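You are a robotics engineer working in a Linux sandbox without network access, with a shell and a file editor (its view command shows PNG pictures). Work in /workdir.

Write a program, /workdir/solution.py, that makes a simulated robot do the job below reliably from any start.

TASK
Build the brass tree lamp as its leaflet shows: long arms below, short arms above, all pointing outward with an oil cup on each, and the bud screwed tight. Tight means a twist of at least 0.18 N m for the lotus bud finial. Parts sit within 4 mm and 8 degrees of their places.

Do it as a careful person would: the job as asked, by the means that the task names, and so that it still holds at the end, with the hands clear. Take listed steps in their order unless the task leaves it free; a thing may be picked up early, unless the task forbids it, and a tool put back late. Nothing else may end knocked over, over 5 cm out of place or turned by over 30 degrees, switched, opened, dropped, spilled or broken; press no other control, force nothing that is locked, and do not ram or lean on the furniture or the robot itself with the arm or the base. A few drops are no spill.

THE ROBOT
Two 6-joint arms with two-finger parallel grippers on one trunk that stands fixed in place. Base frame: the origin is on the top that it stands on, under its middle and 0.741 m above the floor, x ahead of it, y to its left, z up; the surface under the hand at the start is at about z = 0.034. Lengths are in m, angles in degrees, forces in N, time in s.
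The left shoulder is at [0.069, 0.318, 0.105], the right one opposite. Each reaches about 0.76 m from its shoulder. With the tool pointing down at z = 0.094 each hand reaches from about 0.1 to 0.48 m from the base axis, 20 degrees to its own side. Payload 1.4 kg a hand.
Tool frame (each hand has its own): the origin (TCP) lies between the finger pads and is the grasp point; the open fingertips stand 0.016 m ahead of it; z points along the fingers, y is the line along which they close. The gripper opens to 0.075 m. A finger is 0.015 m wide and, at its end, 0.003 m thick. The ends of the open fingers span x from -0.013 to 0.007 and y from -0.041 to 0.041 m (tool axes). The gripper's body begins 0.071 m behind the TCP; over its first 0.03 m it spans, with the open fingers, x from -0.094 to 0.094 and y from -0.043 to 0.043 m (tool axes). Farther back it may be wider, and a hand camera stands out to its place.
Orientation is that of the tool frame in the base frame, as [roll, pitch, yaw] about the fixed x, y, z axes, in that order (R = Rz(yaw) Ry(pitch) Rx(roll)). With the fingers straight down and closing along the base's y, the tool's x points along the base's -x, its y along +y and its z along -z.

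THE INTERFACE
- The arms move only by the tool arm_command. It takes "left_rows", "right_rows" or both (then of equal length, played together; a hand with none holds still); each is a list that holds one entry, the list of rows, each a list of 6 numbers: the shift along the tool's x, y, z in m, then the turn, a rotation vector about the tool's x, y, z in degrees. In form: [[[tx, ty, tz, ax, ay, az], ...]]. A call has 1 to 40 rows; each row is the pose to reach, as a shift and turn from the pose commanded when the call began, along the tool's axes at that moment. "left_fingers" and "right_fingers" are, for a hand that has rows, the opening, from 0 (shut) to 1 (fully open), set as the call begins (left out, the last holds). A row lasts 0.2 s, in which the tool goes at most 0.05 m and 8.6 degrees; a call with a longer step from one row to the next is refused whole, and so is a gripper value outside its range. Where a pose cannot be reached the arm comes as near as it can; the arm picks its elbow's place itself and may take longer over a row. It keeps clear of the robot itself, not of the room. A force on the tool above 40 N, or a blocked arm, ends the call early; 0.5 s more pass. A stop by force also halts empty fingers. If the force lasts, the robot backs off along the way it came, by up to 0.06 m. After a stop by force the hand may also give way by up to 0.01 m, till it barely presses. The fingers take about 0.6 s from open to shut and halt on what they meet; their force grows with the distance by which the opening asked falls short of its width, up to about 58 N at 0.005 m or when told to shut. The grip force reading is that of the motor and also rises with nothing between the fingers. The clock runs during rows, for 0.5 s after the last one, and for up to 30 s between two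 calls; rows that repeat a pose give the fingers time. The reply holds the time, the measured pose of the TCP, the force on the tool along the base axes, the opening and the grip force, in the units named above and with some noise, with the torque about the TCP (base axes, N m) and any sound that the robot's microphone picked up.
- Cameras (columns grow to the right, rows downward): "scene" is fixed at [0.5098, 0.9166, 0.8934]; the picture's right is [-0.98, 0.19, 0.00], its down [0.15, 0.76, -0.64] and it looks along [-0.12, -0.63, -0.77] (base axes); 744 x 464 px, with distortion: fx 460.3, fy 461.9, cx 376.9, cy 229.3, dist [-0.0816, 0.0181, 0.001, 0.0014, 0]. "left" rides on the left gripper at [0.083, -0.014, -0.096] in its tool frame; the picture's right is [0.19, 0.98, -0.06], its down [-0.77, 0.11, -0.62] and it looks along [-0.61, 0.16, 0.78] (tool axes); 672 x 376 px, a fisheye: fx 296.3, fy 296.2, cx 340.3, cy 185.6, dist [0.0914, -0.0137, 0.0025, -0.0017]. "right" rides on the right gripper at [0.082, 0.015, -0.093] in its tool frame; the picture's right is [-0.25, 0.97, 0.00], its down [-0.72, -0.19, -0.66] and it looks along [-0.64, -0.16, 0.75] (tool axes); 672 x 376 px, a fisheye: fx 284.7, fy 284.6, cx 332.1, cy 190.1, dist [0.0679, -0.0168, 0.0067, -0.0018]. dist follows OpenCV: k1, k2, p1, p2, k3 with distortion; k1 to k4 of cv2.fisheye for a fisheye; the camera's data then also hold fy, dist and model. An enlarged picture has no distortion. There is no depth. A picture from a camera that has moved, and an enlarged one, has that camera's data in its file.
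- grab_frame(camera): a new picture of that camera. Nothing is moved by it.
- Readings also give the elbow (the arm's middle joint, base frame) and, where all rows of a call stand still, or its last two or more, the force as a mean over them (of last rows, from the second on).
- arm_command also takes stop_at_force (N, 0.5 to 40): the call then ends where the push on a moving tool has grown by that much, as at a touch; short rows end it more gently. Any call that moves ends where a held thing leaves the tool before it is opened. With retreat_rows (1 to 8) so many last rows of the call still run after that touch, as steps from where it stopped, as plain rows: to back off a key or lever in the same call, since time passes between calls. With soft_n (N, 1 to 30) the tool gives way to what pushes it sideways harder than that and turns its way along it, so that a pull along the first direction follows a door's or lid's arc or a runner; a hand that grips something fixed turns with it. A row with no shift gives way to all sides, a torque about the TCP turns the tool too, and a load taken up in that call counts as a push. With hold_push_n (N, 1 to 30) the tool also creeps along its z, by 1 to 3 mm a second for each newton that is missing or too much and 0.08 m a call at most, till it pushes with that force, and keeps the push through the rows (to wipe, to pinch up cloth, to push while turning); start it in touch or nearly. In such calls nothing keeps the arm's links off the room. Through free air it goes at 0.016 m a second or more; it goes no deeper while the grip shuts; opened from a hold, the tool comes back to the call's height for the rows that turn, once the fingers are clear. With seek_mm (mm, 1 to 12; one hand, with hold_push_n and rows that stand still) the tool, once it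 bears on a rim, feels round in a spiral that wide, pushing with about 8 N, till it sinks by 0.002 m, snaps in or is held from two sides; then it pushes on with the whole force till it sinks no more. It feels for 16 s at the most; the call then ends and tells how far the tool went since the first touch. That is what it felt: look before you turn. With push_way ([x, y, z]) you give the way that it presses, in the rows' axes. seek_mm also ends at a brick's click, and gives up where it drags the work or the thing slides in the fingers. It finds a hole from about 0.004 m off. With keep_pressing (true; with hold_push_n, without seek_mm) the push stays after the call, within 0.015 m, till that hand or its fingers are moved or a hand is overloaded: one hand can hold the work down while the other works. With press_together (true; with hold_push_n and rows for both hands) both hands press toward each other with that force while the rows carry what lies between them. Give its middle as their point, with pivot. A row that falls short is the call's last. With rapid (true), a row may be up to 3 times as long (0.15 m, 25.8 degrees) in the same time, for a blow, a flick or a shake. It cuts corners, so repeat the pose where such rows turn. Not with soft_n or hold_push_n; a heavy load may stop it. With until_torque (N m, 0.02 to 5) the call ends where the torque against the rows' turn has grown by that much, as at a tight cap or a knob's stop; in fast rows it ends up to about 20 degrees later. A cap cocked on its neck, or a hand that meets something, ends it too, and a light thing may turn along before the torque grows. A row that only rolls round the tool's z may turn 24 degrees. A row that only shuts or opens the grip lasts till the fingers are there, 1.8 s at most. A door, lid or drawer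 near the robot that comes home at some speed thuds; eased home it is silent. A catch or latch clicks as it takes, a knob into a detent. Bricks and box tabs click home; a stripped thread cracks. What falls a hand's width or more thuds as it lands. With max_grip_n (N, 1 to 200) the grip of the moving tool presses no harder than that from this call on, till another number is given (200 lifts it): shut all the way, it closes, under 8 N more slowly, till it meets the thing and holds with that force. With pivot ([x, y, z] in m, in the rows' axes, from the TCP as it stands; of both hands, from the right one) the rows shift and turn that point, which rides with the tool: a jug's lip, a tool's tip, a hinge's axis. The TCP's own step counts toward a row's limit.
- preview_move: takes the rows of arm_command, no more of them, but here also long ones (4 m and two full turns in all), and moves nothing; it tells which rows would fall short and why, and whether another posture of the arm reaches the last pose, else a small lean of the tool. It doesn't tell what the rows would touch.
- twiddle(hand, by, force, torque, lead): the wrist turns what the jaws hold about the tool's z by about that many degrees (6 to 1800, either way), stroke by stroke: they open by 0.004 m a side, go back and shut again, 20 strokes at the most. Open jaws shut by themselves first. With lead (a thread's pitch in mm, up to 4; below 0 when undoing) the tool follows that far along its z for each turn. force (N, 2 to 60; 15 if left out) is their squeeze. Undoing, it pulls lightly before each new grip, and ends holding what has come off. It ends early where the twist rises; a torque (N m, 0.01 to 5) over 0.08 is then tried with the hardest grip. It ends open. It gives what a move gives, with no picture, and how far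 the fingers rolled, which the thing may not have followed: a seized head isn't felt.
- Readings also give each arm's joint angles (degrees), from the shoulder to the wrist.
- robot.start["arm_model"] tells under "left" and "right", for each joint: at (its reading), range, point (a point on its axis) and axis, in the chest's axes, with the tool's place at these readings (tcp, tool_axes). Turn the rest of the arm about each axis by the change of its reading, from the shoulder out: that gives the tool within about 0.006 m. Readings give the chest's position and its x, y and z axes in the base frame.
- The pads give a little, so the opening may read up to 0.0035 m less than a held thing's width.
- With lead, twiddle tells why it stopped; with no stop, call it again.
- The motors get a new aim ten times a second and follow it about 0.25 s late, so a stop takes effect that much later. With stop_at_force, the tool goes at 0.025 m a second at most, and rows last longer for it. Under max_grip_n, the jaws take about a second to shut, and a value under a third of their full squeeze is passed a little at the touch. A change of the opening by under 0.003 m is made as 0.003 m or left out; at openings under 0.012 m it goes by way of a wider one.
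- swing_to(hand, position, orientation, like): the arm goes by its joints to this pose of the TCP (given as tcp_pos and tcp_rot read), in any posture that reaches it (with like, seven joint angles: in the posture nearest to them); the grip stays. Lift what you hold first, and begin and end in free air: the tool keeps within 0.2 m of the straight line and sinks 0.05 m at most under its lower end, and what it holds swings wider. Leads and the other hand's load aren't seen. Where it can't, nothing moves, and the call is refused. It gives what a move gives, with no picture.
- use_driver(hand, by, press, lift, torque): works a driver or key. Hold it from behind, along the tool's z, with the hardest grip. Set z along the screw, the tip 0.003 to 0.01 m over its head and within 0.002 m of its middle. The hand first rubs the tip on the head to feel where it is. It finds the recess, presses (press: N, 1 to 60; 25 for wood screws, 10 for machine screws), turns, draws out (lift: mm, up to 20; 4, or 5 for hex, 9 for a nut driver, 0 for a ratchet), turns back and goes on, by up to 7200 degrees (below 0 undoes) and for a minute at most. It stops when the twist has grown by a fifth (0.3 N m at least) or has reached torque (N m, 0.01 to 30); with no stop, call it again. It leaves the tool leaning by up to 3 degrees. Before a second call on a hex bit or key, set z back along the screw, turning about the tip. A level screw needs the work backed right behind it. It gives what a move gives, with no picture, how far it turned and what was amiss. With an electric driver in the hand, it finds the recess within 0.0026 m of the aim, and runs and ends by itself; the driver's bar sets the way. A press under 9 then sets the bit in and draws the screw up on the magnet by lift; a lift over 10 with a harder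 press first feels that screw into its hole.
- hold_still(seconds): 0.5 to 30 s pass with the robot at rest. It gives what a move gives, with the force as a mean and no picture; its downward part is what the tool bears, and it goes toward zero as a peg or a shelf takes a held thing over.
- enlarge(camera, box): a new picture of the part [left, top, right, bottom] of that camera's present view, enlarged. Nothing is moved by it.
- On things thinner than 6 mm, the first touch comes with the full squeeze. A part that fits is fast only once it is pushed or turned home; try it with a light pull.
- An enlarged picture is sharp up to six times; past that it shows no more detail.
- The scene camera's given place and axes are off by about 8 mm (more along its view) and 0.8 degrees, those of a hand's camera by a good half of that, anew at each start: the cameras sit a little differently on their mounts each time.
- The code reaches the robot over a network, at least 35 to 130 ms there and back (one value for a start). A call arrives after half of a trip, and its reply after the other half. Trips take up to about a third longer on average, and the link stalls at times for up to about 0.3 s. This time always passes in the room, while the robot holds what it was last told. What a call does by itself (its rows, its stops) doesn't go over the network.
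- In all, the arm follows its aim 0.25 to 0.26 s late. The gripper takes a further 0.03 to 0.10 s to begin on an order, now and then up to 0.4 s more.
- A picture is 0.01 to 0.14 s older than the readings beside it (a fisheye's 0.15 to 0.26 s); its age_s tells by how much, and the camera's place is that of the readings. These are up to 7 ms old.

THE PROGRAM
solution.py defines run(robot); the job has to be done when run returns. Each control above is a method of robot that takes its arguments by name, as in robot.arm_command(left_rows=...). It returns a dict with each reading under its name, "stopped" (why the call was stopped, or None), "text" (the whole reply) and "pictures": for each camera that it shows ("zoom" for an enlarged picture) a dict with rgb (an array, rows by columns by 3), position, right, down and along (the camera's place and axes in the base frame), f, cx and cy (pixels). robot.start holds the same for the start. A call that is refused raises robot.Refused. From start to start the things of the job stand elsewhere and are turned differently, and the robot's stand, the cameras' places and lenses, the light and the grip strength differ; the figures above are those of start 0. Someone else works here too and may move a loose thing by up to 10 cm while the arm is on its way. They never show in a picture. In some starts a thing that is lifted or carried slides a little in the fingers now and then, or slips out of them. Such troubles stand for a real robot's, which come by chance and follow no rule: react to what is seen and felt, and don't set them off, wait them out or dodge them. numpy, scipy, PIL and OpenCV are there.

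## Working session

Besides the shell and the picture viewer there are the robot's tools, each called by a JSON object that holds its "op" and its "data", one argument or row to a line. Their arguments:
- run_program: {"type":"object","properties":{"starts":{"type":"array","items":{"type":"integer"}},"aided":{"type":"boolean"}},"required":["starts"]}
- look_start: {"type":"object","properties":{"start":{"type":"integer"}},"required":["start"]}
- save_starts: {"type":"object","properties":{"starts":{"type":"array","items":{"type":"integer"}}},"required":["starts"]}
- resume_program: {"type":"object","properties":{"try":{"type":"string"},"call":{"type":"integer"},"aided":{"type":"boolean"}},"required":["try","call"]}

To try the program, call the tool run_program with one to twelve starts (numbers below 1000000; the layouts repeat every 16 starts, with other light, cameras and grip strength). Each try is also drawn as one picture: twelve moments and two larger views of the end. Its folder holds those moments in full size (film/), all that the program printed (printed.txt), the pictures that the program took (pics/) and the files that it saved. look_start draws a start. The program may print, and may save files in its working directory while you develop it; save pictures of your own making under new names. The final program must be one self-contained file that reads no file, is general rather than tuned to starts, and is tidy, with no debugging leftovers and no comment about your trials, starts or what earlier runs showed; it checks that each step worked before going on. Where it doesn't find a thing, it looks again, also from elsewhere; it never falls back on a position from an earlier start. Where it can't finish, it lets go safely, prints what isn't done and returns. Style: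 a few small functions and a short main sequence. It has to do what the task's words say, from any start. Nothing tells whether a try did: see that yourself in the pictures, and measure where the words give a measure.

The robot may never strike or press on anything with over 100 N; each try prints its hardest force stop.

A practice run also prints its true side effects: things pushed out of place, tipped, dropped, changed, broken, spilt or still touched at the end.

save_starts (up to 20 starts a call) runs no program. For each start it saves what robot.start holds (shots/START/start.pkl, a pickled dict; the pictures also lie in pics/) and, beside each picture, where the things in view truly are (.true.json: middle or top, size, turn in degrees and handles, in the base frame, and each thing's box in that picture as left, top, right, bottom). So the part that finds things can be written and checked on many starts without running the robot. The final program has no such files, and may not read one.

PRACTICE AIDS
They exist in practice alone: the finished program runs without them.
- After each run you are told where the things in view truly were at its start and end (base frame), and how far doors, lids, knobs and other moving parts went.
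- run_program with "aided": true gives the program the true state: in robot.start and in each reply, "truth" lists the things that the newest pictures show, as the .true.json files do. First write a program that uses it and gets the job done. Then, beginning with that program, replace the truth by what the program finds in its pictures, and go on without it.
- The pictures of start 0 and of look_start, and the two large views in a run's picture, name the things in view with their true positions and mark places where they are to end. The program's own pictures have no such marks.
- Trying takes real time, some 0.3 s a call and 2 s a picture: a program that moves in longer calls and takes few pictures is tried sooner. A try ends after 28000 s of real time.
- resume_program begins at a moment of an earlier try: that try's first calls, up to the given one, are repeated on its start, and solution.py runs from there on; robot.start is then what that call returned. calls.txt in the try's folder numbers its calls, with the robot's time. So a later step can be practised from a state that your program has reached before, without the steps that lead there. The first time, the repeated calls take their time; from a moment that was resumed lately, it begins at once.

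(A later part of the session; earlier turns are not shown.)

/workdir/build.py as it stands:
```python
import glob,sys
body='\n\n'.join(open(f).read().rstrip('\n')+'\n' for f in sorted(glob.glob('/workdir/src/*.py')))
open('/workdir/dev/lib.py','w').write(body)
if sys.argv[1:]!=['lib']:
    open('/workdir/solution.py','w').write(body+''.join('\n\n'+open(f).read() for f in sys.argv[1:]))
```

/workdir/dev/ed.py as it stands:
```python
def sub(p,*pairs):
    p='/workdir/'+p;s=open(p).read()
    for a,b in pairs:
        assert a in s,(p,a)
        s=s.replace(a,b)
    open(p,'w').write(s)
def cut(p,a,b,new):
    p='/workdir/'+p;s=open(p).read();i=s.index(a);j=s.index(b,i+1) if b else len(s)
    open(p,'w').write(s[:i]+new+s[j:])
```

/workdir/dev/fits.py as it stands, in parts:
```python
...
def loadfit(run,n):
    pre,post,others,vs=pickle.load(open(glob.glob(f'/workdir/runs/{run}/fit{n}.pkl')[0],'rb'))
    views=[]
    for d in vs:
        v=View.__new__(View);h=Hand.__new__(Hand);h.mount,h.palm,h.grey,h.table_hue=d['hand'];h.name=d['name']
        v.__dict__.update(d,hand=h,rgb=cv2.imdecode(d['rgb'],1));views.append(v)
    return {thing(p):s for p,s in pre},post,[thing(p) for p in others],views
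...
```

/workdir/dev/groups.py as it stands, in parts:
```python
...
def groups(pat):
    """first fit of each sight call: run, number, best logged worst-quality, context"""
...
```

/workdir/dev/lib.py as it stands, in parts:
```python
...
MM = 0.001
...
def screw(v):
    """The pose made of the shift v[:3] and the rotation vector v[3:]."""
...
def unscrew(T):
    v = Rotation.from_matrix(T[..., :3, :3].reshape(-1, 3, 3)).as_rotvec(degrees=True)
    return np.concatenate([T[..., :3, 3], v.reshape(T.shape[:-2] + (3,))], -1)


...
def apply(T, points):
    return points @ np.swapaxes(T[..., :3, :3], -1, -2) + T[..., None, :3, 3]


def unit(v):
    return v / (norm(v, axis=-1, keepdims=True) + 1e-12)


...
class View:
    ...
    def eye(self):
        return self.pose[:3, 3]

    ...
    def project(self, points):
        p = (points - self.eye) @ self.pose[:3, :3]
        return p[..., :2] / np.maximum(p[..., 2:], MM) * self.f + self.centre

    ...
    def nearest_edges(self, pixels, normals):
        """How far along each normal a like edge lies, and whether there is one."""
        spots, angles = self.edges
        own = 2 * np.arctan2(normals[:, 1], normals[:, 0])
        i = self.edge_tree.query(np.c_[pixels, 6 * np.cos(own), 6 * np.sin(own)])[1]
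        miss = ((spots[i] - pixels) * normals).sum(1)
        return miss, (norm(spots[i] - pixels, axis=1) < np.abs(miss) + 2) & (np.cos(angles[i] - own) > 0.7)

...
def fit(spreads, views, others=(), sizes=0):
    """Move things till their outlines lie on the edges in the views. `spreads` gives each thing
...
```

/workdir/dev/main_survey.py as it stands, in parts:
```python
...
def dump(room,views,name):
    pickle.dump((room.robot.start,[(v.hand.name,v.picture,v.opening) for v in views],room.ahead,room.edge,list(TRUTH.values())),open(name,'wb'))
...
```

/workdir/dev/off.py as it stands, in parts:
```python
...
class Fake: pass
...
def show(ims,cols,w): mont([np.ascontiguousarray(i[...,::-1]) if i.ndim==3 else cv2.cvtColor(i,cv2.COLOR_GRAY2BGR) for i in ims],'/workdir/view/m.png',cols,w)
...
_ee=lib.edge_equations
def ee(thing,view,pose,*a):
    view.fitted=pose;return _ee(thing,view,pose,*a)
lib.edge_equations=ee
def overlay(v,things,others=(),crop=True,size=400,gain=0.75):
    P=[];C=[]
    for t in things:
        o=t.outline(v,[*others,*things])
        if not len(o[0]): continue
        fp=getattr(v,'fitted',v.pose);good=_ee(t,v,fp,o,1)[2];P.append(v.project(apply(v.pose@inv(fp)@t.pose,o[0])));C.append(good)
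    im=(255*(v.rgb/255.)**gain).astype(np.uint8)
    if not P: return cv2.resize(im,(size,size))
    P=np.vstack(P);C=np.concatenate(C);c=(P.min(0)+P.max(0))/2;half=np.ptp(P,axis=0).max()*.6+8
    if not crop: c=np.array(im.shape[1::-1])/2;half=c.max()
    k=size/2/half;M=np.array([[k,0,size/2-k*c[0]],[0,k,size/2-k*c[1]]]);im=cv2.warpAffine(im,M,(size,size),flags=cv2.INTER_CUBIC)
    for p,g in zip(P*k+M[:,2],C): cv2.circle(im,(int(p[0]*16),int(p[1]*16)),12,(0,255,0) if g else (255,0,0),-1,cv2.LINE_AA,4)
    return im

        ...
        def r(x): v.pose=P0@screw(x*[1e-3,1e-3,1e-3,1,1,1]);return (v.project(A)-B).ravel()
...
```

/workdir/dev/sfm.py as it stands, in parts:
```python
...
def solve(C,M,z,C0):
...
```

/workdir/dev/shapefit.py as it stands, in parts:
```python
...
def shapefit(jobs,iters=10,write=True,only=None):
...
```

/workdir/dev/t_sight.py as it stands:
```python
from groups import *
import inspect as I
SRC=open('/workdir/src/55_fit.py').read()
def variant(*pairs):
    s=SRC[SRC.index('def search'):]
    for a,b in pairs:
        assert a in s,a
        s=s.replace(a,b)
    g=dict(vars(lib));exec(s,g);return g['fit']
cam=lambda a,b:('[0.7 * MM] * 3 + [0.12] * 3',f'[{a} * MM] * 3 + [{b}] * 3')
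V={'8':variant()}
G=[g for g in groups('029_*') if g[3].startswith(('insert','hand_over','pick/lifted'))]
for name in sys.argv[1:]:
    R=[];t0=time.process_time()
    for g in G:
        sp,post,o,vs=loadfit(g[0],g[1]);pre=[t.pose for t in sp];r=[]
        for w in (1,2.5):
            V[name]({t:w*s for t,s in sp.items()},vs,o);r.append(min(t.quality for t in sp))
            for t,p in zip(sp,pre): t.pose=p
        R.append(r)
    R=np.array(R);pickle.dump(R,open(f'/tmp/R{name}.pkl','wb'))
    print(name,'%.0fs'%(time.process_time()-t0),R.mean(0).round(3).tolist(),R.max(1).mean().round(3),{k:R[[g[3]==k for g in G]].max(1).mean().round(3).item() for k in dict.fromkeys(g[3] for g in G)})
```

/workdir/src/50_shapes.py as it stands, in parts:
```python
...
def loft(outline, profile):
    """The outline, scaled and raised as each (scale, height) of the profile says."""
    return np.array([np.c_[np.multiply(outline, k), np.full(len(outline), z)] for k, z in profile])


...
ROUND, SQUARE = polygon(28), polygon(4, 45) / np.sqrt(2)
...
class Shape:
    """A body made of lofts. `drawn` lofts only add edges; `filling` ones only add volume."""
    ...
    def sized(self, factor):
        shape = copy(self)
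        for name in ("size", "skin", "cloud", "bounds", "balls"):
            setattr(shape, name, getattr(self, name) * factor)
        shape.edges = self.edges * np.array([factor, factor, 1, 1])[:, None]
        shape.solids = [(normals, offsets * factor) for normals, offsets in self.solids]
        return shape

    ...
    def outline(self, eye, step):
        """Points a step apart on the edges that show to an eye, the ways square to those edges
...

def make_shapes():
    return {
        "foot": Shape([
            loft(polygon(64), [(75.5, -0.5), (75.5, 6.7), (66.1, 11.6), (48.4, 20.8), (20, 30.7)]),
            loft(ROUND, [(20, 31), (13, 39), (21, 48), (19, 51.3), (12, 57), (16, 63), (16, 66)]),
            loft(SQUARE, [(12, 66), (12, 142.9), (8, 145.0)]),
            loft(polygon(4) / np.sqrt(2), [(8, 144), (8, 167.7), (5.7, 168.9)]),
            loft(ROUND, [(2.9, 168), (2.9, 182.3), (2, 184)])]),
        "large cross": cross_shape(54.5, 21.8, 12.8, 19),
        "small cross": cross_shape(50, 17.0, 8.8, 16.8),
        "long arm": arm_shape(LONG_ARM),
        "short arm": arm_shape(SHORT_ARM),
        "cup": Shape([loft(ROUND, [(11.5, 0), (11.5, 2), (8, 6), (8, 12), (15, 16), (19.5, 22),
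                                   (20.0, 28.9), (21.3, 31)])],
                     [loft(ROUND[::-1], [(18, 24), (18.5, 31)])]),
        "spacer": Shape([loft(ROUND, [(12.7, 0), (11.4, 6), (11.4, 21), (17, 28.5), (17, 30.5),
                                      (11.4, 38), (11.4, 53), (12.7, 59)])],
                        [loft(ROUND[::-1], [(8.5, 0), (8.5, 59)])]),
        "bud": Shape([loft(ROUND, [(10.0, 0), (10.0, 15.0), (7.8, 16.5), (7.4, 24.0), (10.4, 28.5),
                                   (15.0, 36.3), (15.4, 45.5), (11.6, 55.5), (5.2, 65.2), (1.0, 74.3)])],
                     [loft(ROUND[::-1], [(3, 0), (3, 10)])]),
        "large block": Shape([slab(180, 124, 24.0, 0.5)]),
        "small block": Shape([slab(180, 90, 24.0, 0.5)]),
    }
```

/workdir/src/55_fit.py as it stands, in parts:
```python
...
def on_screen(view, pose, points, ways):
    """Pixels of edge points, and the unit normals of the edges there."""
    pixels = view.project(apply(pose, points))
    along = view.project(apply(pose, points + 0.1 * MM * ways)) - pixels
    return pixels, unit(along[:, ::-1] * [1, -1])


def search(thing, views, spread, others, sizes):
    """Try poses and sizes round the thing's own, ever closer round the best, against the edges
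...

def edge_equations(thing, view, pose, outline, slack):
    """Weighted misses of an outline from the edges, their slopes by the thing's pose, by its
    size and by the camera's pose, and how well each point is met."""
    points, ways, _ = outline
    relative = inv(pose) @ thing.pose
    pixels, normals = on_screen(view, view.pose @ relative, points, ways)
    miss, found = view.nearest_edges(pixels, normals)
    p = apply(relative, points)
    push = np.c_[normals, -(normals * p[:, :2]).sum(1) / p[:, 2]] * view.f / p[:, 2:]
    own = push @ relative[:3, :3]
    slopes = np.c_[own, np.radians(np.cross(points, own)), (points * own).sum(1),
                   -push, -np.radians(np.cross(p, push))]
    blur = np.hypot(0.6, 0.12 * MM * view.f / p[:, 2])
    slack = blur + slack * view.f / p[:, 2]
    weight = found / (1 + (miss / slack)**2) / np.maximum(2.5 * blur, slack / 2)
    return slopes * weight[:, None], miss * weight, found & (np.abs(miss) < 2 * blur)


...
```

```bash
cd /workdir/dev; export OMP_NUM_THREADS=1 OPENBLAS_NUM_THREADS=1; python3 fits.py 029_start12 131 196 78 94 -full -refit; grep -A22 'fit127' ../runs/029_start12/log.txt | cut -c1-150
```

```text
131 short arm q0.15 [-0.98  0.1  -2.15] [0.09 3.45 7.74] [ 3.89 -4.55  0.14  0.27  0.16 -0.01]
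196 bud q0.65 [ 1.06 -0.88  0.7 ] [-0.44 -0.49 -0.16] foot q0.41 [-1.73  0.45  0.31] [-0.03 -0.11  0.  ] [ 0.29 -0.39  0.83  0.    0.02 -0.07]
78 cup q0.94 [-0.32 -0.92  1.24] [-0.29  0.39 -0.46] long arm q0.47 [-1.67 -0.83 -0.05] [ 1.1  -0.04 -0.96] [-0.43 -1.54 -0.78  0.17 -0.03 -0.07]
94 spacer q0.65 [ 1.36 -1.31 -0.68] [0.29 0.18 0.23] foot q0.87 [0.67 0.58 0.26] [-0.02  0.14 -0.34] [-0.06 -0.35  0.66 -0.1   0.01 -0.06]
1226   fit127 short arm q0.54 [ 2.1 -2.   4.9] [ -7.4 -15.9  -2.2]
1226 hand_over short arm right
1228     fingers left 23.0 -> 23.0 0.1 F [-0.7  0.7 -0.5]
1241   fit128 short arm q0.57 [ 1.3  1.6 -0.3] [ 3.7 -1.1  0.8]
1245     glide hand_over [-0.4  0.3 -0.8] [ 0.1  0.  -0.1] z242.0 F [ 0.  -0.1  0. ] T [-0.01  0.04  0.04]
1246     fingers left 0.0 -> 8.0 53.8 F [-1.3 -0.8  0.5]
1248     fingers right 16.2 -> 16.1 0.0 F [-0.5  0.1 -0.5]
1251     glide hand_over [-0.6 -0.5 -0.9] [-0.1 -0.   0. ] z233.7 F [ 0.1  0.2 -0.6] T [ 0.02  0.05 -0.02]
1253   fit129 short arm q0.25 [1.6 1.8 3.3] [ 2.8 -7.2  6. ]
1253   fit130 short arm q0.62 [ 3.5 -8.4  1.1] [-11.9 -16.3   4.3]
1253 hand_over short arm left
1254     fingers right 20.0 -> 20.1 0.0 F [-1.2 -0.6 -0.4]
1268   fit131 short arm q0.10 [ 1.3 -2.9 -2.2] [4.7 0.2 2.1]
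1268   fit132 short arm q0.15 [-6.3 -4.7 -7.3] [  1.8  -4.1 -10.3]
1268   fit133 short arm q0.38 [-13.6   0.1 -15.6] [8.7 3.1 3.2]
1272     glide hand_over [-0.1 -0.4 -0.6] [-0.1 -0.1 -0. ] z294.3 F [-0.6  1.1  0.1] T [-0.02  0.04 -0.03]
1273     fingers right 0.0 -> 7.0 53.5 F [ 0.8 -1.7 -0.6]
1274     fingers left 17.0 -> 16.9 0.0 F [-0.4 -0.6  1.1]
1278     glide hand_over [-0.2  0.2 -1. ] [ 0.2  0.2 -0. ] z268.6 F [-1.1  0.4  1.3] T [-0.02 -0.03 -0.03]
1281   fit134 short arm q0.87 [ 2.6 -7.9 -1.6] [-8.5 -2.9 -4.3]
1281 hand_over short arm right
1283     fingers left 20.0 -> 19.9 0.0 F [-0.4  0.1  0.4]
1286 SETBACK the right arm finds no free way
```

View /workdir/view/m.png

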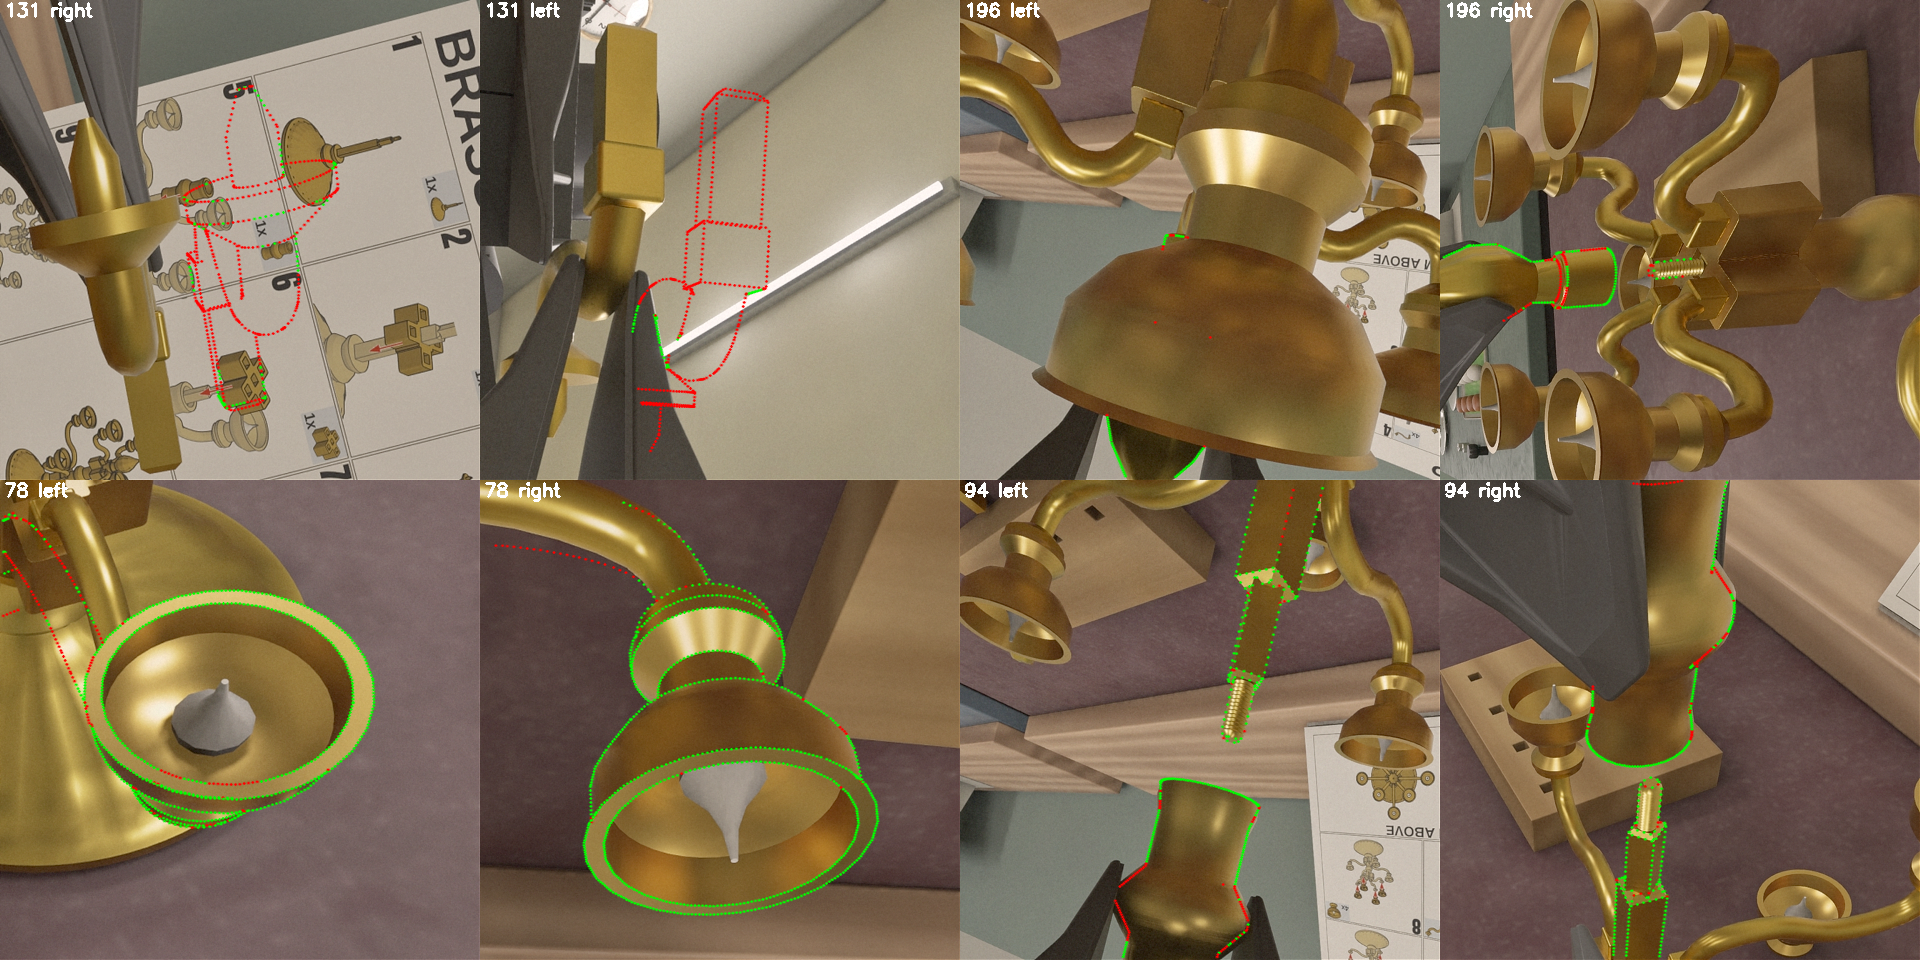

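```bash
cd /workdir/dev; export OMP_NUM_THREADS=1 OPENBLAS_NUM_THREADS=1; cat > t_prof.py <<'E'
from groups import *
ims=[]
for kind in ('spacer','bud'):
  for g in [g for g in groups('029_start12') if g[5]==kind]:
    sp,post,o,vs=loadfit(g[0],g[1]);fit(sp,vs,o);t=next(iter(sp))
    for v in vs:
        v.pose=v.fitted;e=apply(inv(t.pose),v.eye[None])[0];el=np.degrees(np.arctan2(e[2]-.03,norm(e[:2])))
        d=unit(e*[1,1,0]);T=np.eye(4);T[:3,:3]=np.c_[np.cross(Z,d),Z,d]
        print(kind,g[1],v.hand.name,round(t.quality,2),round(el),round(norm(e),3))
        if abs(el)<32 and len(ims)<10: ims.append(overlay(v,[t],o,size=640))
show(ims,5,400)
E
python3 t_prof.py; cat shapefit.py
```

```text
spacer 91 left 0.71 22 0.17
spacer 92 left 0.72 -2 0.131
spacer 93 left 0.64 -2 0.131
spacer 94 left 0.65 -2 0.133
spacer 94 right 0.65 29 0.187
spacer 95 left 0.56 -3 0.13
spacer 95 right 0.56 52 0.267
spacer 98 left 0.62 21 0.173
spacer 98 right 0.62 51 0.265
bud 191 right 0.59 -52 0.174
bud 192 right 0.58 -71 0.127
bud 193 right 0.68 -69 0.124
bud 194 left 0.74 2 0.183
bud 194 right 0.74 -73 0.125
bud 195 left 0.7 -7 0.126
bud 195 right 0.7 -64 0.177
bud 196 left 0.65 -6 0.128
bud 196 right 0.65 14 0.261
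bud 199 left 0.62 -7 0.127
bud 199 right 0.62 19 0.266
bud 200 left 0.59 17 0.166
bud 200 right 0.59 19 0.268
bud 201 right 0.68 30 0.148
bud 202 right 0.72 31 0.15
bud 203 right 0.69 32 0.151
bud 204 right 0.64 32 0.152
bud 205 right 0.72 32 0.154
"""optimise the float literals of src/50_shapes.py. jobs: list of (kind, pose, spread, views, scale)"""
from off import *
import re
def shapefit(jobs,iters=10,write=True,only=None):
    src=open('/workdir/src/50_shapes.py').read();a=src.index('def cross_shape');head,tail=src[:a],src[a:]
    ms=list(re.finditer(r'(?<![\w.])\d+\.\d+',tail));p0=np.array([float(m.group()) for m in ms]);p=p0.copy()
    def text(p,f='%.5f'):
        it=iter(p);return re.sub(r'(?<![\w.])\d+\.\d+',lambda m:f%next(it),tail)
    def build(p):
        g=dict(vars(lib));exec(text(p),g);return g['make_shapes']()
    S=build(p);D=[]
    for k in range(len(p)):
        S2=build(p+.01*np.eye(len(p))[k]);D.append({n:(S2[n].edges[:,:2]-S[n].edges[:,:2])/.01 for n in S})
    free=np.array([only is None or all(np.abs(d[n]).max()==0 for n in S if n not in only) for d in D])
    D={n:np.array([d[n] for d in D])*free[:,None,None,None] for n in S}
    things=[Thing(k,None,T) for k,T,*_ in jobs];cams=[[v.pose for v in j[3]] for j in jobs]
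    for it in range(iters):
        A=np.eye(len(p))/2**2;b=(p0-p)/2**2;back=[];msg=[];built={}
        for th,(kind,T0,spread,vs,sc),cs in zip(things,jobs,cams):
            if sc not in built:
                built[sc]=build(p)
                for s in built[sc].values(): s.resize(sc)
            th.shape=built[sc][kind];n=len(p)+len(spread)+6*len(vs);H=np.zeros((n,n));g=np.zeros(n);met=[]
            k=len(p)+np.arange(len(spread));H[k,k]=1;g[k]=-np.linalg.lstsq(spread.T,unscrew(inv(T0)@th.pose))[0]
            cs_=np.array([.35*MM]*3+[.06]*3)
            for j,v in enumerate(vs):
                k=len(p)+len(spread)+6*j+np.arange(6);H[k,k]+=1;g[k]-=unscrew(inv(v.pose)@cs[j])/cs_
                o=th.outline(v,[])
                if not len(o[0]): continue
                sl,miss,good=edge_equations(th,v,cs[j],o,max(1.5,6-it));met+=list(good)
                ea,eb=th.shape.edges[:,0],th.shape.edges[:,1];da,db=cdist(o[0],ea),cdist(o[0],eb);i=(da+db-norm(eb-ea,axis=1)).argmin(1);f=(da/(da+db+1e-12))[np.arange(len(i)),i][:,None]
                dp=(D[kind][:,i,0]*(1-f)+D[kind][:,i,1]*f)*sc
                J=np.zeros((len(miss),n));J[:,:len(p)]=(dp*sl[:,:3]).sum(-1).T;J[:,len(p):len(p)+len(spread)]=sl[:,:6]@spread.T;J[:,k]=sl[:,7:]*cs_
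                H+=J.T@J;g+=J.T@miss
            m=len(p);K=np.linalg.solve(H[m:,m:],np.c_[H[m:,:m],g[m:]]);A+=H[:m,:m]-H[:m,m:]@K[:,:m];b+=g[:m]-H[:m,m:]@K[:,m];back.append(K);msg.append(np.mean(met))
        d=np.linalg.solve(A,b);p=p+d
        for th,job,cs,K in zip(things,jobs,cams,back):
            x=K[:,-1]-K[:,:-1]@d;ns=len(job[2]);th.pose=th.pose@screw(x[:ns]@job[2])
            for j in range(len(cs)): cs[j]=cs[j]@screw(x[ns+6*j:ns+6*j+6]*cs_);job[3][j].fitted=cs[j]
        if it%3==0 or it==iters-1: print(it,np.array(msg),np.abs(d).max().round(2))
    if write: open('/workdir/src/50_shapes.py','w').write(head+text(p,'%.1f'))
    return things,text(p,'%.2f')
```

View /workdir/view/m.png

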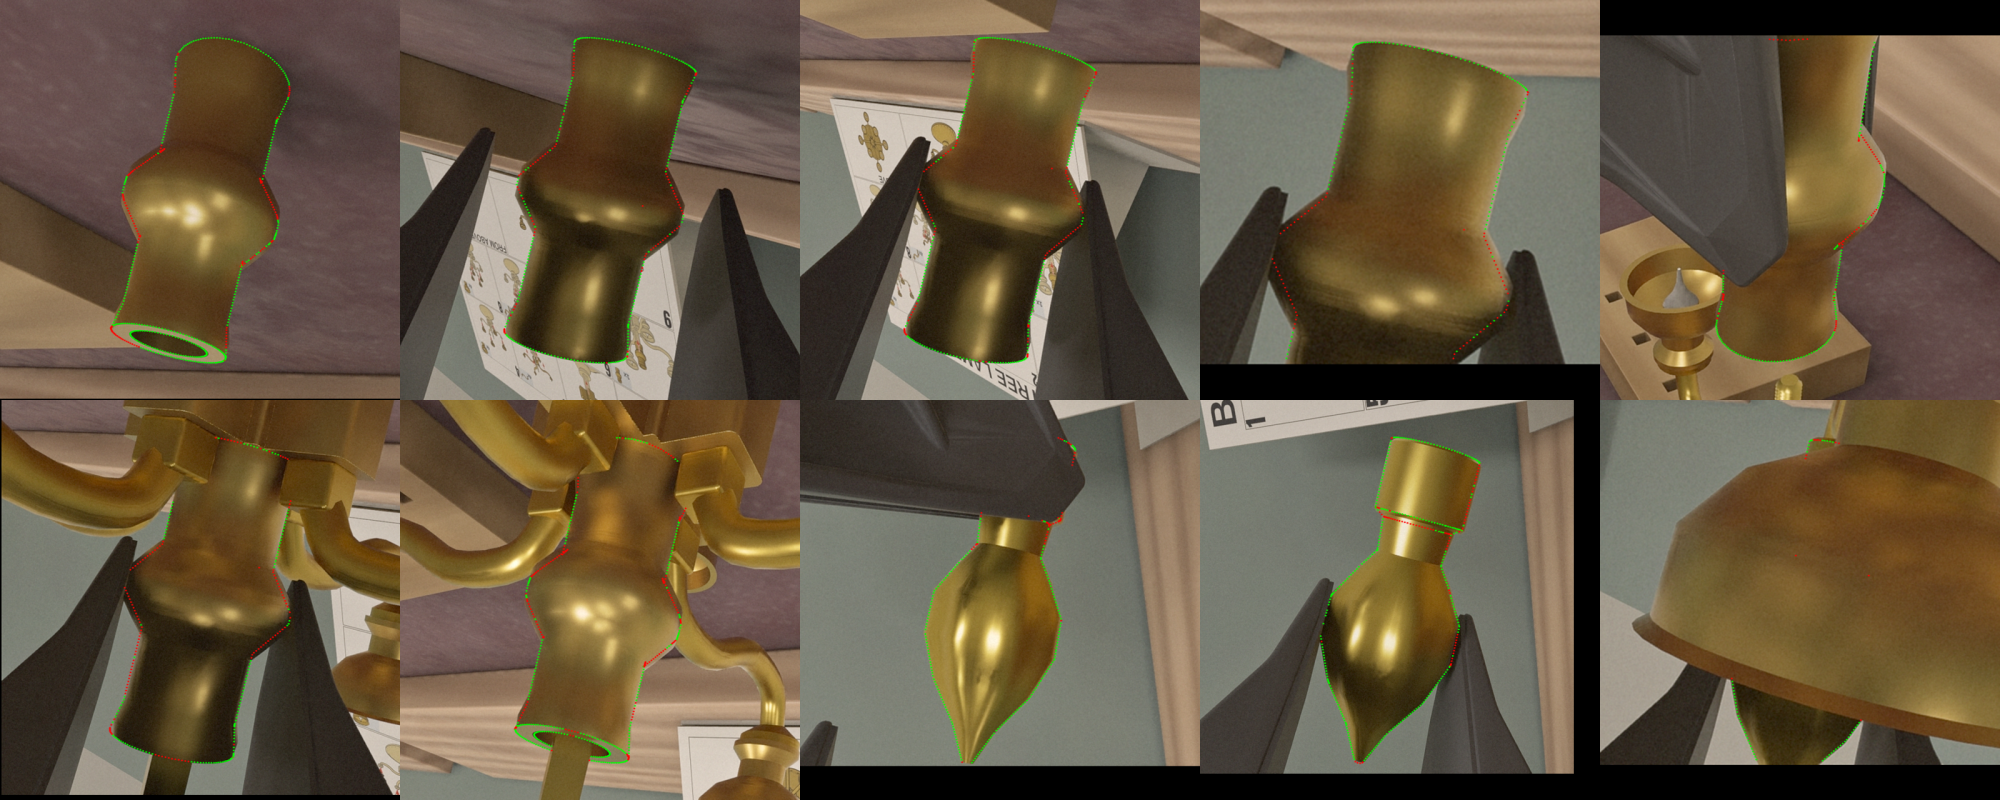

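```bash
cd /workdir/dev; export OMP_NUM_THREADS=1 OPENBLAS_NUM_THREADS=1; python3 - <<'E'
from ed import *
sub('src/50_shapes.py',('''Shape([loft(ROUND, [(12.7, 0), (11.4, 6), (11.4, 21), (17, 28.5), (17, 30.5),
                                      (11.4, 38), (11.4, 53), (12.7, 59)])],
                        [loft(ROUND[::-1], [(8.5, 0), (8.5, 59)])])''','''Shape([loft(ROUND, half + [(r, 59 - z) for r, z in half[-2::-1]])],
                        [loft(8.5 * ROUND[::-1], [(1, 0), (1, 59)])])'''),
('''def make_shapes():
''','''def make_shapes():
    half = [(12.5, 0), (12.5, 3.0), (11.4, 6.0), (11.4, 20.5), (15.8, 25.5), (17.0, 59 / 2)]
'''))
sub('dev/shapefit.py',("max(1.5,6-it)","max(.1,.7-it*.1)*MM"),("th.outline(v,[])","th.outline(v,getattr(v,'others',[]))"),("[.35*MM]*3+[.06]*3","[1*MM]*3+[.15]*3"))
E
cd ..; python3 build.py lib; cd dev; cat > t_prof.py <<'E'
from groups import *
from shapefit import shapefit
jobs=[]
for g in [g for g in groups('029_start12') if g[5] in('spacer','bud')]:
    sp,post,o,vs=loadfit(g[0],g[1]);fit(sp,vs,o);t=next(iter(sp))
    for v in vs: v.others=o
    jobs.append((t.kind,t.pose,np.diag([2*MM]*3+[2]*3),vs,t.shape.size))
th,txt=shapefit(jobs,10,False,['spacer','bud']);print([l for l in txt.split('\n') if 'half =' in l]);print(txt[txt.index('"spacer"'):])
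E
python3 t_prof.py
```

```text
0 [0.75 0.72 0.68 0.4  0.31 0.4  0.62 0.59 0.72 0.62 0.7  0.59 0.62 0.46 0.7  0.73 0.69 0.67 0.73] 0.79
3 [0.79 0.76 0.72 0.63 0.38 0.46 0.7  0.59 0.68 0.72 0.77 0.86 0.74 0.67 0.88 0.84 0.84 0.81 0.83] 0.12
6 [0.78 0.75 0.71 0.65 0.39 0.46 0.73 0.62 0.69 0.69 0.75 0.86 0.78 0.69 0.89 0.85 0.82 0.87 0.83] 0.06
9 [0.78 0.74 0.72 0.62 0.39 0.45 0.75 0.65 0.7  0.68 0.76 0.86 0.78 0.71 0.88 0.84 0.84 0.88 0.81] 0.05
['    half = [(12.31, 0), (12.48, 2.91), (11.27, 7.77), (11.31, 20.46), (15.89, 25.30), (16.85, 59 / 2)]']
"spacer": Shape([loft(ROUND, half + [(r, 59 - z) for r, z in half[-2::-1]])],
                        [loft(8.51 * ROUND[::-1], [(1, 0), (1, 59)])]),
        "bud": Shape([loft(ROUND, [(10.21, 0), (10.45, 14.94), (8.36, 15.64), (7.38, 23.60), (10.47, 28.05),
                                   (15.12, 36.00), (15.48, 45.34), (11.70, 55.20), (4.81, 65.40), (1.40, 73.28)])],
                     [loft(ROUND[::-1], [(3, 0), (3, 10)])]),
        "large block": Shape([slab(180, 124, 24.00, 0.50)]),
        "small block": Shape([slab(180, 90, 24.00, 0.50)]),
    }
```

```bash
cd /workdir/dev; export OMP_NUM_THREADS=1 OPENBLAS_NUM_THREADS=1; python3 - <<'E'
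from ed import *
cut('src/50_shapes.py','        "bud": Shape(','                     [loft(ROUND[::-1], [(3, 0)','''        "bud": Shape([loft(ROUND, [(10.3, 0), (10.4, 15), (8.4, 15.5), (7.4, 23.6), (10.5, 28),
                                   (15.1, 36), (15.5, 45.3), (11.7, 55.2), (4.8, 65.4), (1.4, 73.3)])],
''')
sub('src/50_shapes.py',('[(12.5, 0), (12.5, 3.0), (11.4, 6.0), (11.4, 20.5), (15.8, 25.5), (17.0, 59 / 2)]','[(12.4, 0), (12.4, 3.0), (11.3, 7.8), (11.3, 20.5), (15.9, 25.3), (16.9, 29.5)]'),('59 - z','2 * half[-1][1] - z'),('(1, 59)','(1, 2 * half[-1][1])'))
sub('dev/t_prof.py',("in('spacer','bud')","in('spacer',)"),("['spacer','bud']","['spacer']"))
open('t_prof.py','a').write("show([overlay(v,[t],v.others,size=640) for t,j in zip(th,jobs) for v in j[3]][1:],4,500)\n")
E
cd ..; python3 build.py lib; cd dev; python3 t_prof.py | head -5
```

```text
0 [0.77 0.75 0.71 0.41 0.32 0.42] 0.19
3 [0.8  0.76 0.71 0.63 0.38 0.45] 0.04
6 [0.8  0.76 0.71 0.65 0.38 0.46] 0.05
9 [0.79 0.75 0.71 0.65 0.39 0.45] 0.05
['    half = [(12.33, 0), (12.49, 2.93), (11.28, 7.74), (11.34, 20.51), (16.16, 25.63), (16.88, 29.56)]']
```

View /workdir/view/m.png

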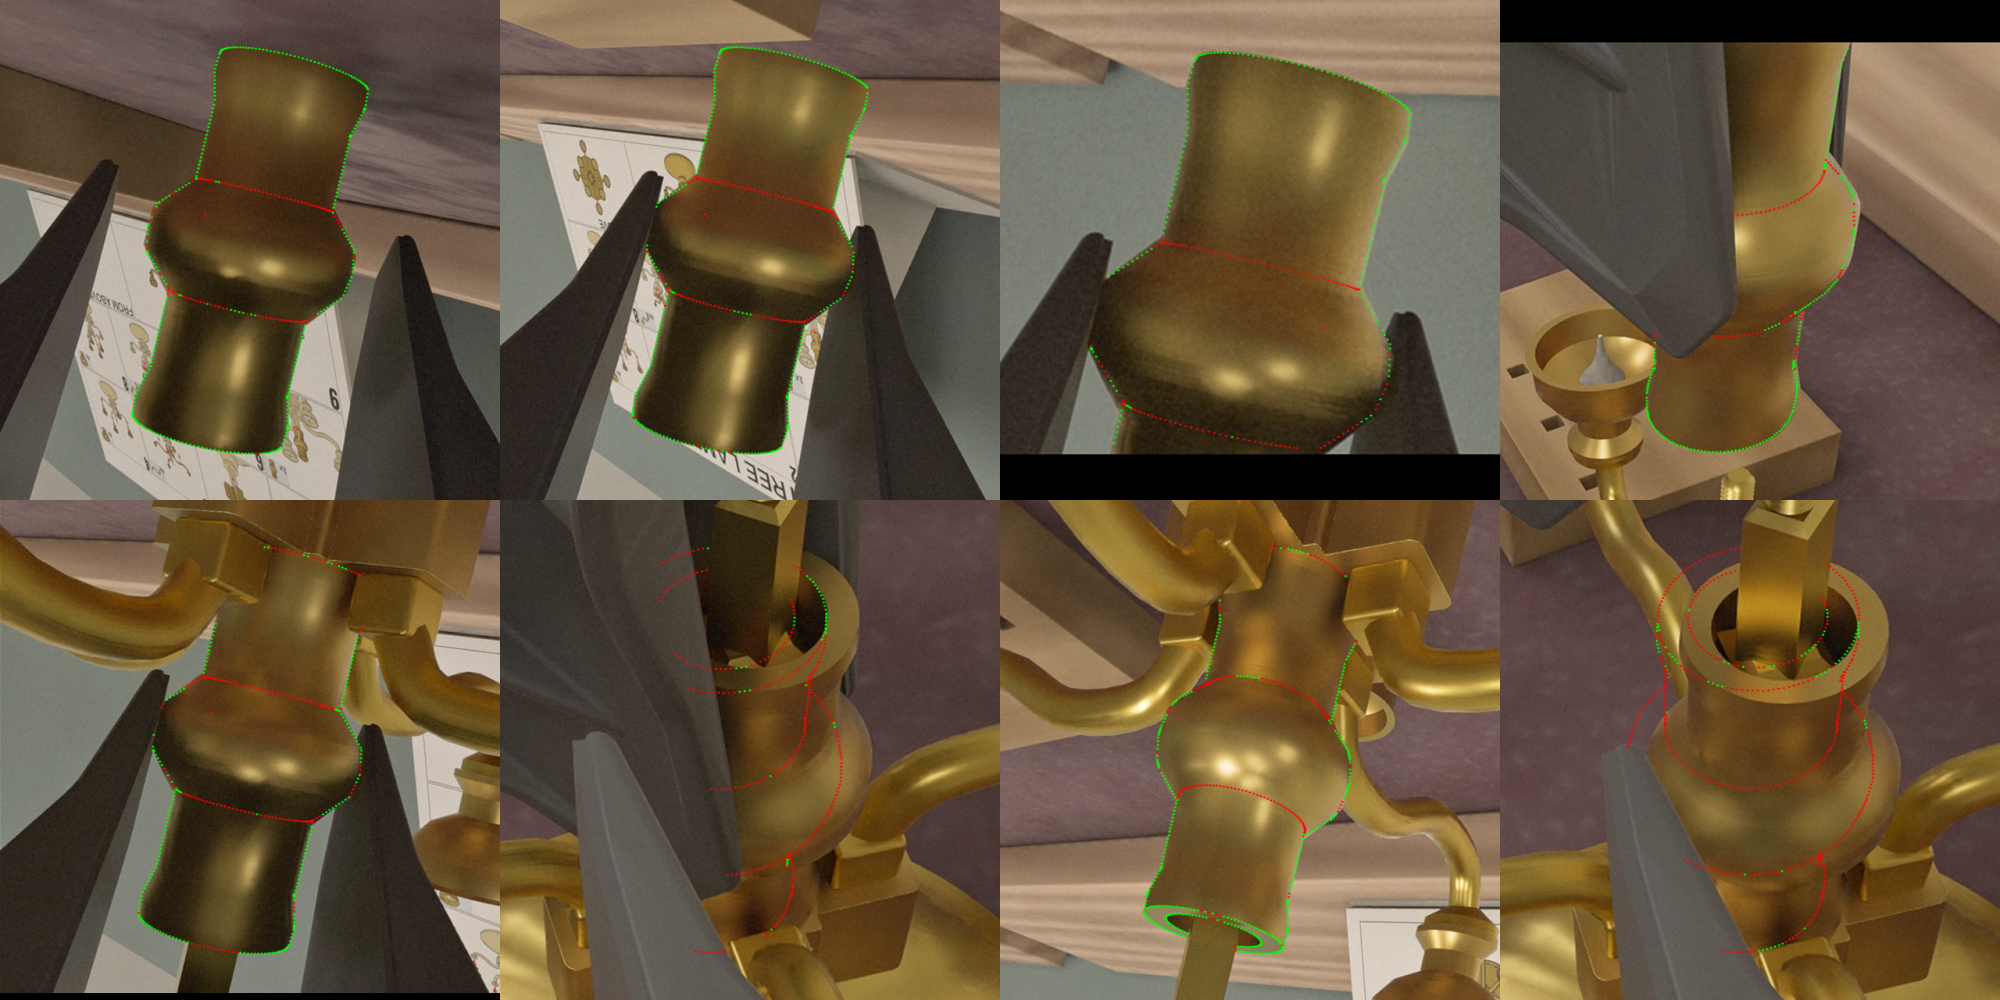

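```bash
cd /workdir/dev; export OMP_NUM_THREADS=1 OPENBLAS_NUM_THREADS=1; python3 - <<'E'
from ed import *
sub('src/50_shapes.py',('[(12.4, 0), (12.4, 3.0), (11.3, 7.8), (11.3, 20.5), (15.9, 25.3), (16.9, 29.5)]','[(12.4, 0), (12.4, 3), (11.3, 7.7), (11.3, 20), (11.7, 21), (16.1, 25.5), (16.9, 29.5)]'),('2 * half[-1][1] - z','59 - z'),('(1, 2 * half[-1][1])','(1, 59)'))
cut('src/55_fit.py','def edge_equations',None,'''def reconcile(thing, views, others):
    """Shift the thing, and the cameras after the first, till each view shows it where it is."""
    seen = []
    for view in views:
        start = thing.pose
        search(thing, [view], 2 * MM * np.eye(3, 6), others, 0)
        seen.append(thing.pose)
        thing.pose = start
    thing.pose = seen[0]
    for view, pose in zip(views, seen):
        view.pose = seen[0] @ inv(pose) @ view.pose


def edge_equations(thing, view, points, ways, slack):
    """Weighted misses of outline points from the edges, their slopes by the thing's pose, by the
    camera's pose and by the thing's size, and which of the points are met."""
    relative = inv(view.pose) @ thing.pose
    pixels, normals = on_screen(view, thing.pose, points, ways)
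    miss, found = view.nearest_edges(pixels, normals)
    p = apply(relative, points)
    push = np.c_[normals, -(normals * p[:, :2]).sum(1) / p[:, 2]] * view.f / p[:, 2:]
    own = push @ relative[:3, :3]
    slopes = np.c_[own, np.radians(np.cross(points, own)), -push, -np.radians(np.cross(p, push)), (points * own).sum(1)]
    blur = np.hypot(0.6, 0.12 * MM * view.f / p[:, 2])
    slack = blur + slack * view.f / p[:, 2]
    weight = found / (1 + (miss / slack)**2) / np.maximum(2.5 * blur, slack / 2)
    return slopes * weight[:, None], miss * weight, found & (np.abs(miss) < 2 * blur)


def fit(spreads, views, others=(), sizes=0, at_odds=False):
    """Move things till their outlines lie on the edges in the views. `spreads` gives each thing
    the moves, as rows of screws, by which it may well be off. The cameras after the first may be
    off a little, too, or even be `at_odds`, and the things' size by the share `sizes`."""
    things, others = list(spreads), [*others, *spreads]
    starts = [item.pose for item in things + views]
    for thing in things[::-1]:
        search(thing, views, spreads[thing], others, sizes)
        if at_odds and thing is things[-1]:
            reconcile(thing, views, others)
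    camera = np.diag([2 * MM] * 3 + [0.3] * 3)
    basis = block_diag(*spreads.values(), 0 * camera, *[camera] * len(views[1:]), [[sizes]])
    moves = unscrew(inv(starts) @ [item.pose for item in things + views])
    state, growth = np.linalg.lstsq(basis.T, np.append(moves, 0))[0], 1
    for round_, slack in enumerate(4 * MM * np.linspace(1, 0.15, 16)**3):
        if round_ % 4 == 0:
            outlines = [[thing.outline(view, others) for view in views] for thing in things]
        A, b = np.eye(len(state)), -state
        for i, thing in enumerate(things):
            met = []
            for j, (view, (points, ways, _)) in enumerate(zip(views, outlines[i]), len(things)):
                slopes, miss, good = edge_equations(thing, view, points * growth, ways, slack)
                J = slopes @ basis[:, np.r_[6 * i:6 * i + 6, 6 * j:6 * j + 6, -1]].T
                A, b, met = A + J.T @ J, b + J.T @ miss, [*met, *good]
            thing.quality = np.sum(met) / (len(met) + 10)
        state = state + np.linalg.solve(A, b)
        growth = 1 + state @ basis[:, -1]
        for item, pose in zip(things + views, starts @ screw((state @ basis)[:-1].reshape(-1, 6))):
            item.pose = pose
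    for view, start in zip(views, starts[len(things):]):
        view.pose = start
    for thing in things:
        thing.shape = thing.shape.sized(growth)
''')
sub('dev/off.py',('''def ee(thing,view,pose,*a):
    view.fitted=pose;return _ee(thing,view,pose,*a)''','''def ee(thing,view,*a):
    view.fitted=view.pose;return _ee(thing,view,*a)'''),
('''    P=[];C=[]
''','''    P=[];C=[];v=copy(v);v.pose=getattr(v,'fitted',v.pose)
'''),("fp=getattr(v,'fitted',v.pose);good=_ee(t,v,fp,o,1)[2];P.append(v.project(apply(v.pose@inv(fp)@t.pose,o[0])))","good=_ee(t,v,*o[:2],0)[2];P.append(v.project(apply(t.pose,o[0])))"))
open('t_sight.py','w').write('''from groups import *
G=[g for g in groups('029_*') if g[3].startswith(('insert','hand_over'))]
for name in sys.argv[1:]:
    R=[];t0=time.process_time()
    for g in G:
        sp,post,o,vs=loadfit(g[0],g[1]);pre=[t.pose for t in sp];r=[]
        for w in (1,2.5):
            fit({t:w*s for t,s in sp.items()},vs,o,at_odds=name=='1');r.append(min(t.quality for t in sp))
            for t,p in zip(sp,pre): t.pose=p
        R.append(r)
    R=np.array(R);pickle.dump(R,open(f'/tmp/R{name}.pkl','wb'))
    print(name,'%.0fs'%(time.process_time()-t0),R.mean(0).round(3).tolist(),R.max(1).mean().round(3),{k:R[[g[3]==k for g in G]].max(1).mean().round(3).item() for k in dict.fromkeys(g[3] for g in G)})
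''')
E
cd ..; python3 build.py lib; cd dev; A=0 B=1 ./all.sh t_sight.py;  python3 - <<'E'
from groups import *
G=[g for g in groups('029_*') if g[3].startswith(('insert','hand_over'))]
R=np.hstack([pickle.load(open(f'/tmp/R{n}.pkl','rb')) for n in '01'])
for i in np.argsort(R.min(1))[:30]: print(G[i],R[i])
E
```

```text
0 138s [0.777, 0.788] 0.797 {'insert/fit': 0.758, 'insert/line_up': 0.832, 'insert/slide_on': 0.795, 'insert/let_go': 0.818, 'hand_over/open': 0.787, 'hand_over/hand_over': 0.837, 'insert/insert': 0.808}
1 175s [0.788, 0.798] 0.805 {'insert/fit': 0.759, 'insert/line_up': 0.832, 'insert/slide_on': 0.8, 'insert/let_go': 0.822, 'hand_over/open': 0.819, 'hand_over/hand_over': 0.845, 'insert/insert': 0.82}
['029_start20', 27, 0.12, 'insert/fit', 3, 'long arm'] [0.12 0.1  0.07 0.14]
['029_start12', 131, 0.38, 'hand_over/open', 3, 'short arm'] [0.15 0.16 0.13 0.35]
['029_start18', 28, 0.54, 'insert/fit', 3, 'long arm'] [0.25 0.44 0.36 0.43]
['029_start12', 129, 0.62, 'hand_over/hand_over', 2, 'short arm'] [0.27 0.84 0.29 0.84]
['029_start20', 12, 0.43, 'insert/fit', 3, 'long arm'] [0.28 0.42 0.33 0.41]
['029_start20', 15, 0.42, 'insert/line_up', 3, 'long arm'] [0.3  0.79 0.31 0.78]
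['029_start12', 75, 0.63, 'insert/slide_on', 3, 'cup'] [0.49 0.34 0.57 0.53]
['029_start12', 196, 0.41, 'insert/fit', 3, 'bud'] [0.41 0.38 0.41 0.38]
['029_start12', 78, 0.55, 'insert/let_go', 3, 'cup'] [0.39 0.49 0.53 0.42]
['029_start12', 134, 0.87, 'hand_over/hand_over', 1, 'short arm'] [0.43 0.86 0.87 0.87]
['029_start12', 47, 0.46, 'insert/let_go', 3, 'long arm'] [0.6  0.73 0.72 0.73]
['029_start12', 118, 0.52, 'hand_over/open', 1, 'short arm'] [0.6  0.61 0.87 0.87]
['029_start12', 73, 0.72, 'insert/fit', 1, 'cup'] [0.87 0.87 0.62 0.87]
['029_start12', 68, 0.61, 'insert/slide_on', 1, 'cup'] [0.83 0.82 0.83 0.63]
['029_start12', 128, 0.57, 'hand_over/open', 1, 'short arm'] [0.66 0.87 0.86 0.87]
['029_start12', 69, 0.59, 'insert/let_go', 1, 'cup'] [0.89 0.66 0.89 0.9 ]
['029_start12', 56, 0.58, 'insert/slide_on', 1, 'long arm'] [0.67 0.68 0.7  0.68]
['029_start12', 95, 0.5, 'insert/slide_on', 3, 'spacer'] [0.67 0.68 0.67 0.68]
['029_start12', 57, 0.65, 'insert/let_go', 1, 'long arm'] [0.71 0.71 0.7  0.69]
['029_start12', 149, 0.69, 'insert/slide_on', 1, 'short arm'] [0.71 0.71 0.69 0.71]
['029_start12', 150, 0.69, 'insert/let_go', 1, 'short arm'] [0.7 0.7 0.7 0.7]
['029_start12', 21, 0.52, 'insert/slide_on', 1, 'long arm'] [0.81 0.7  0.81 0.83]
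['029_start20', 18, 0.6, 'hand_over/open', 1, 'long arm'] [0.7  0.71 0.8  0.8 ]
['029_start12', 137, 0.64, 'insert/fit', 1, 'short arm'] [0.72 0.72 0.72 0.72]
['029_start12', 29, 0.72, 'hand_over/hand_over', 1, 'long arm'] [0.72 0.73 0.88 0.88]
['029_start12', 63, 0.91, 'insert/let_go', 1, 'cup'] [0.9  0.9  0.72 0.9 ]
['029_start12', 20, 0.52, 'insert/fit', 1, 'long arm'] [0.74 0.73 0.74 0.73]
['029_start12', 194, 0.71, 'hand_over/open', 1, 'bud'] [0.74 0.8  0.74 0.77]
['029_start12', 30, 0.58, 'insert/fit', 1, 'long arm'] [0.8  0.78 0.8  0.74]
['029_start12', 190, 0.75, 'insert/let_go', 1, 'cup'] [0.74 0.76 0.74 0.76]
```

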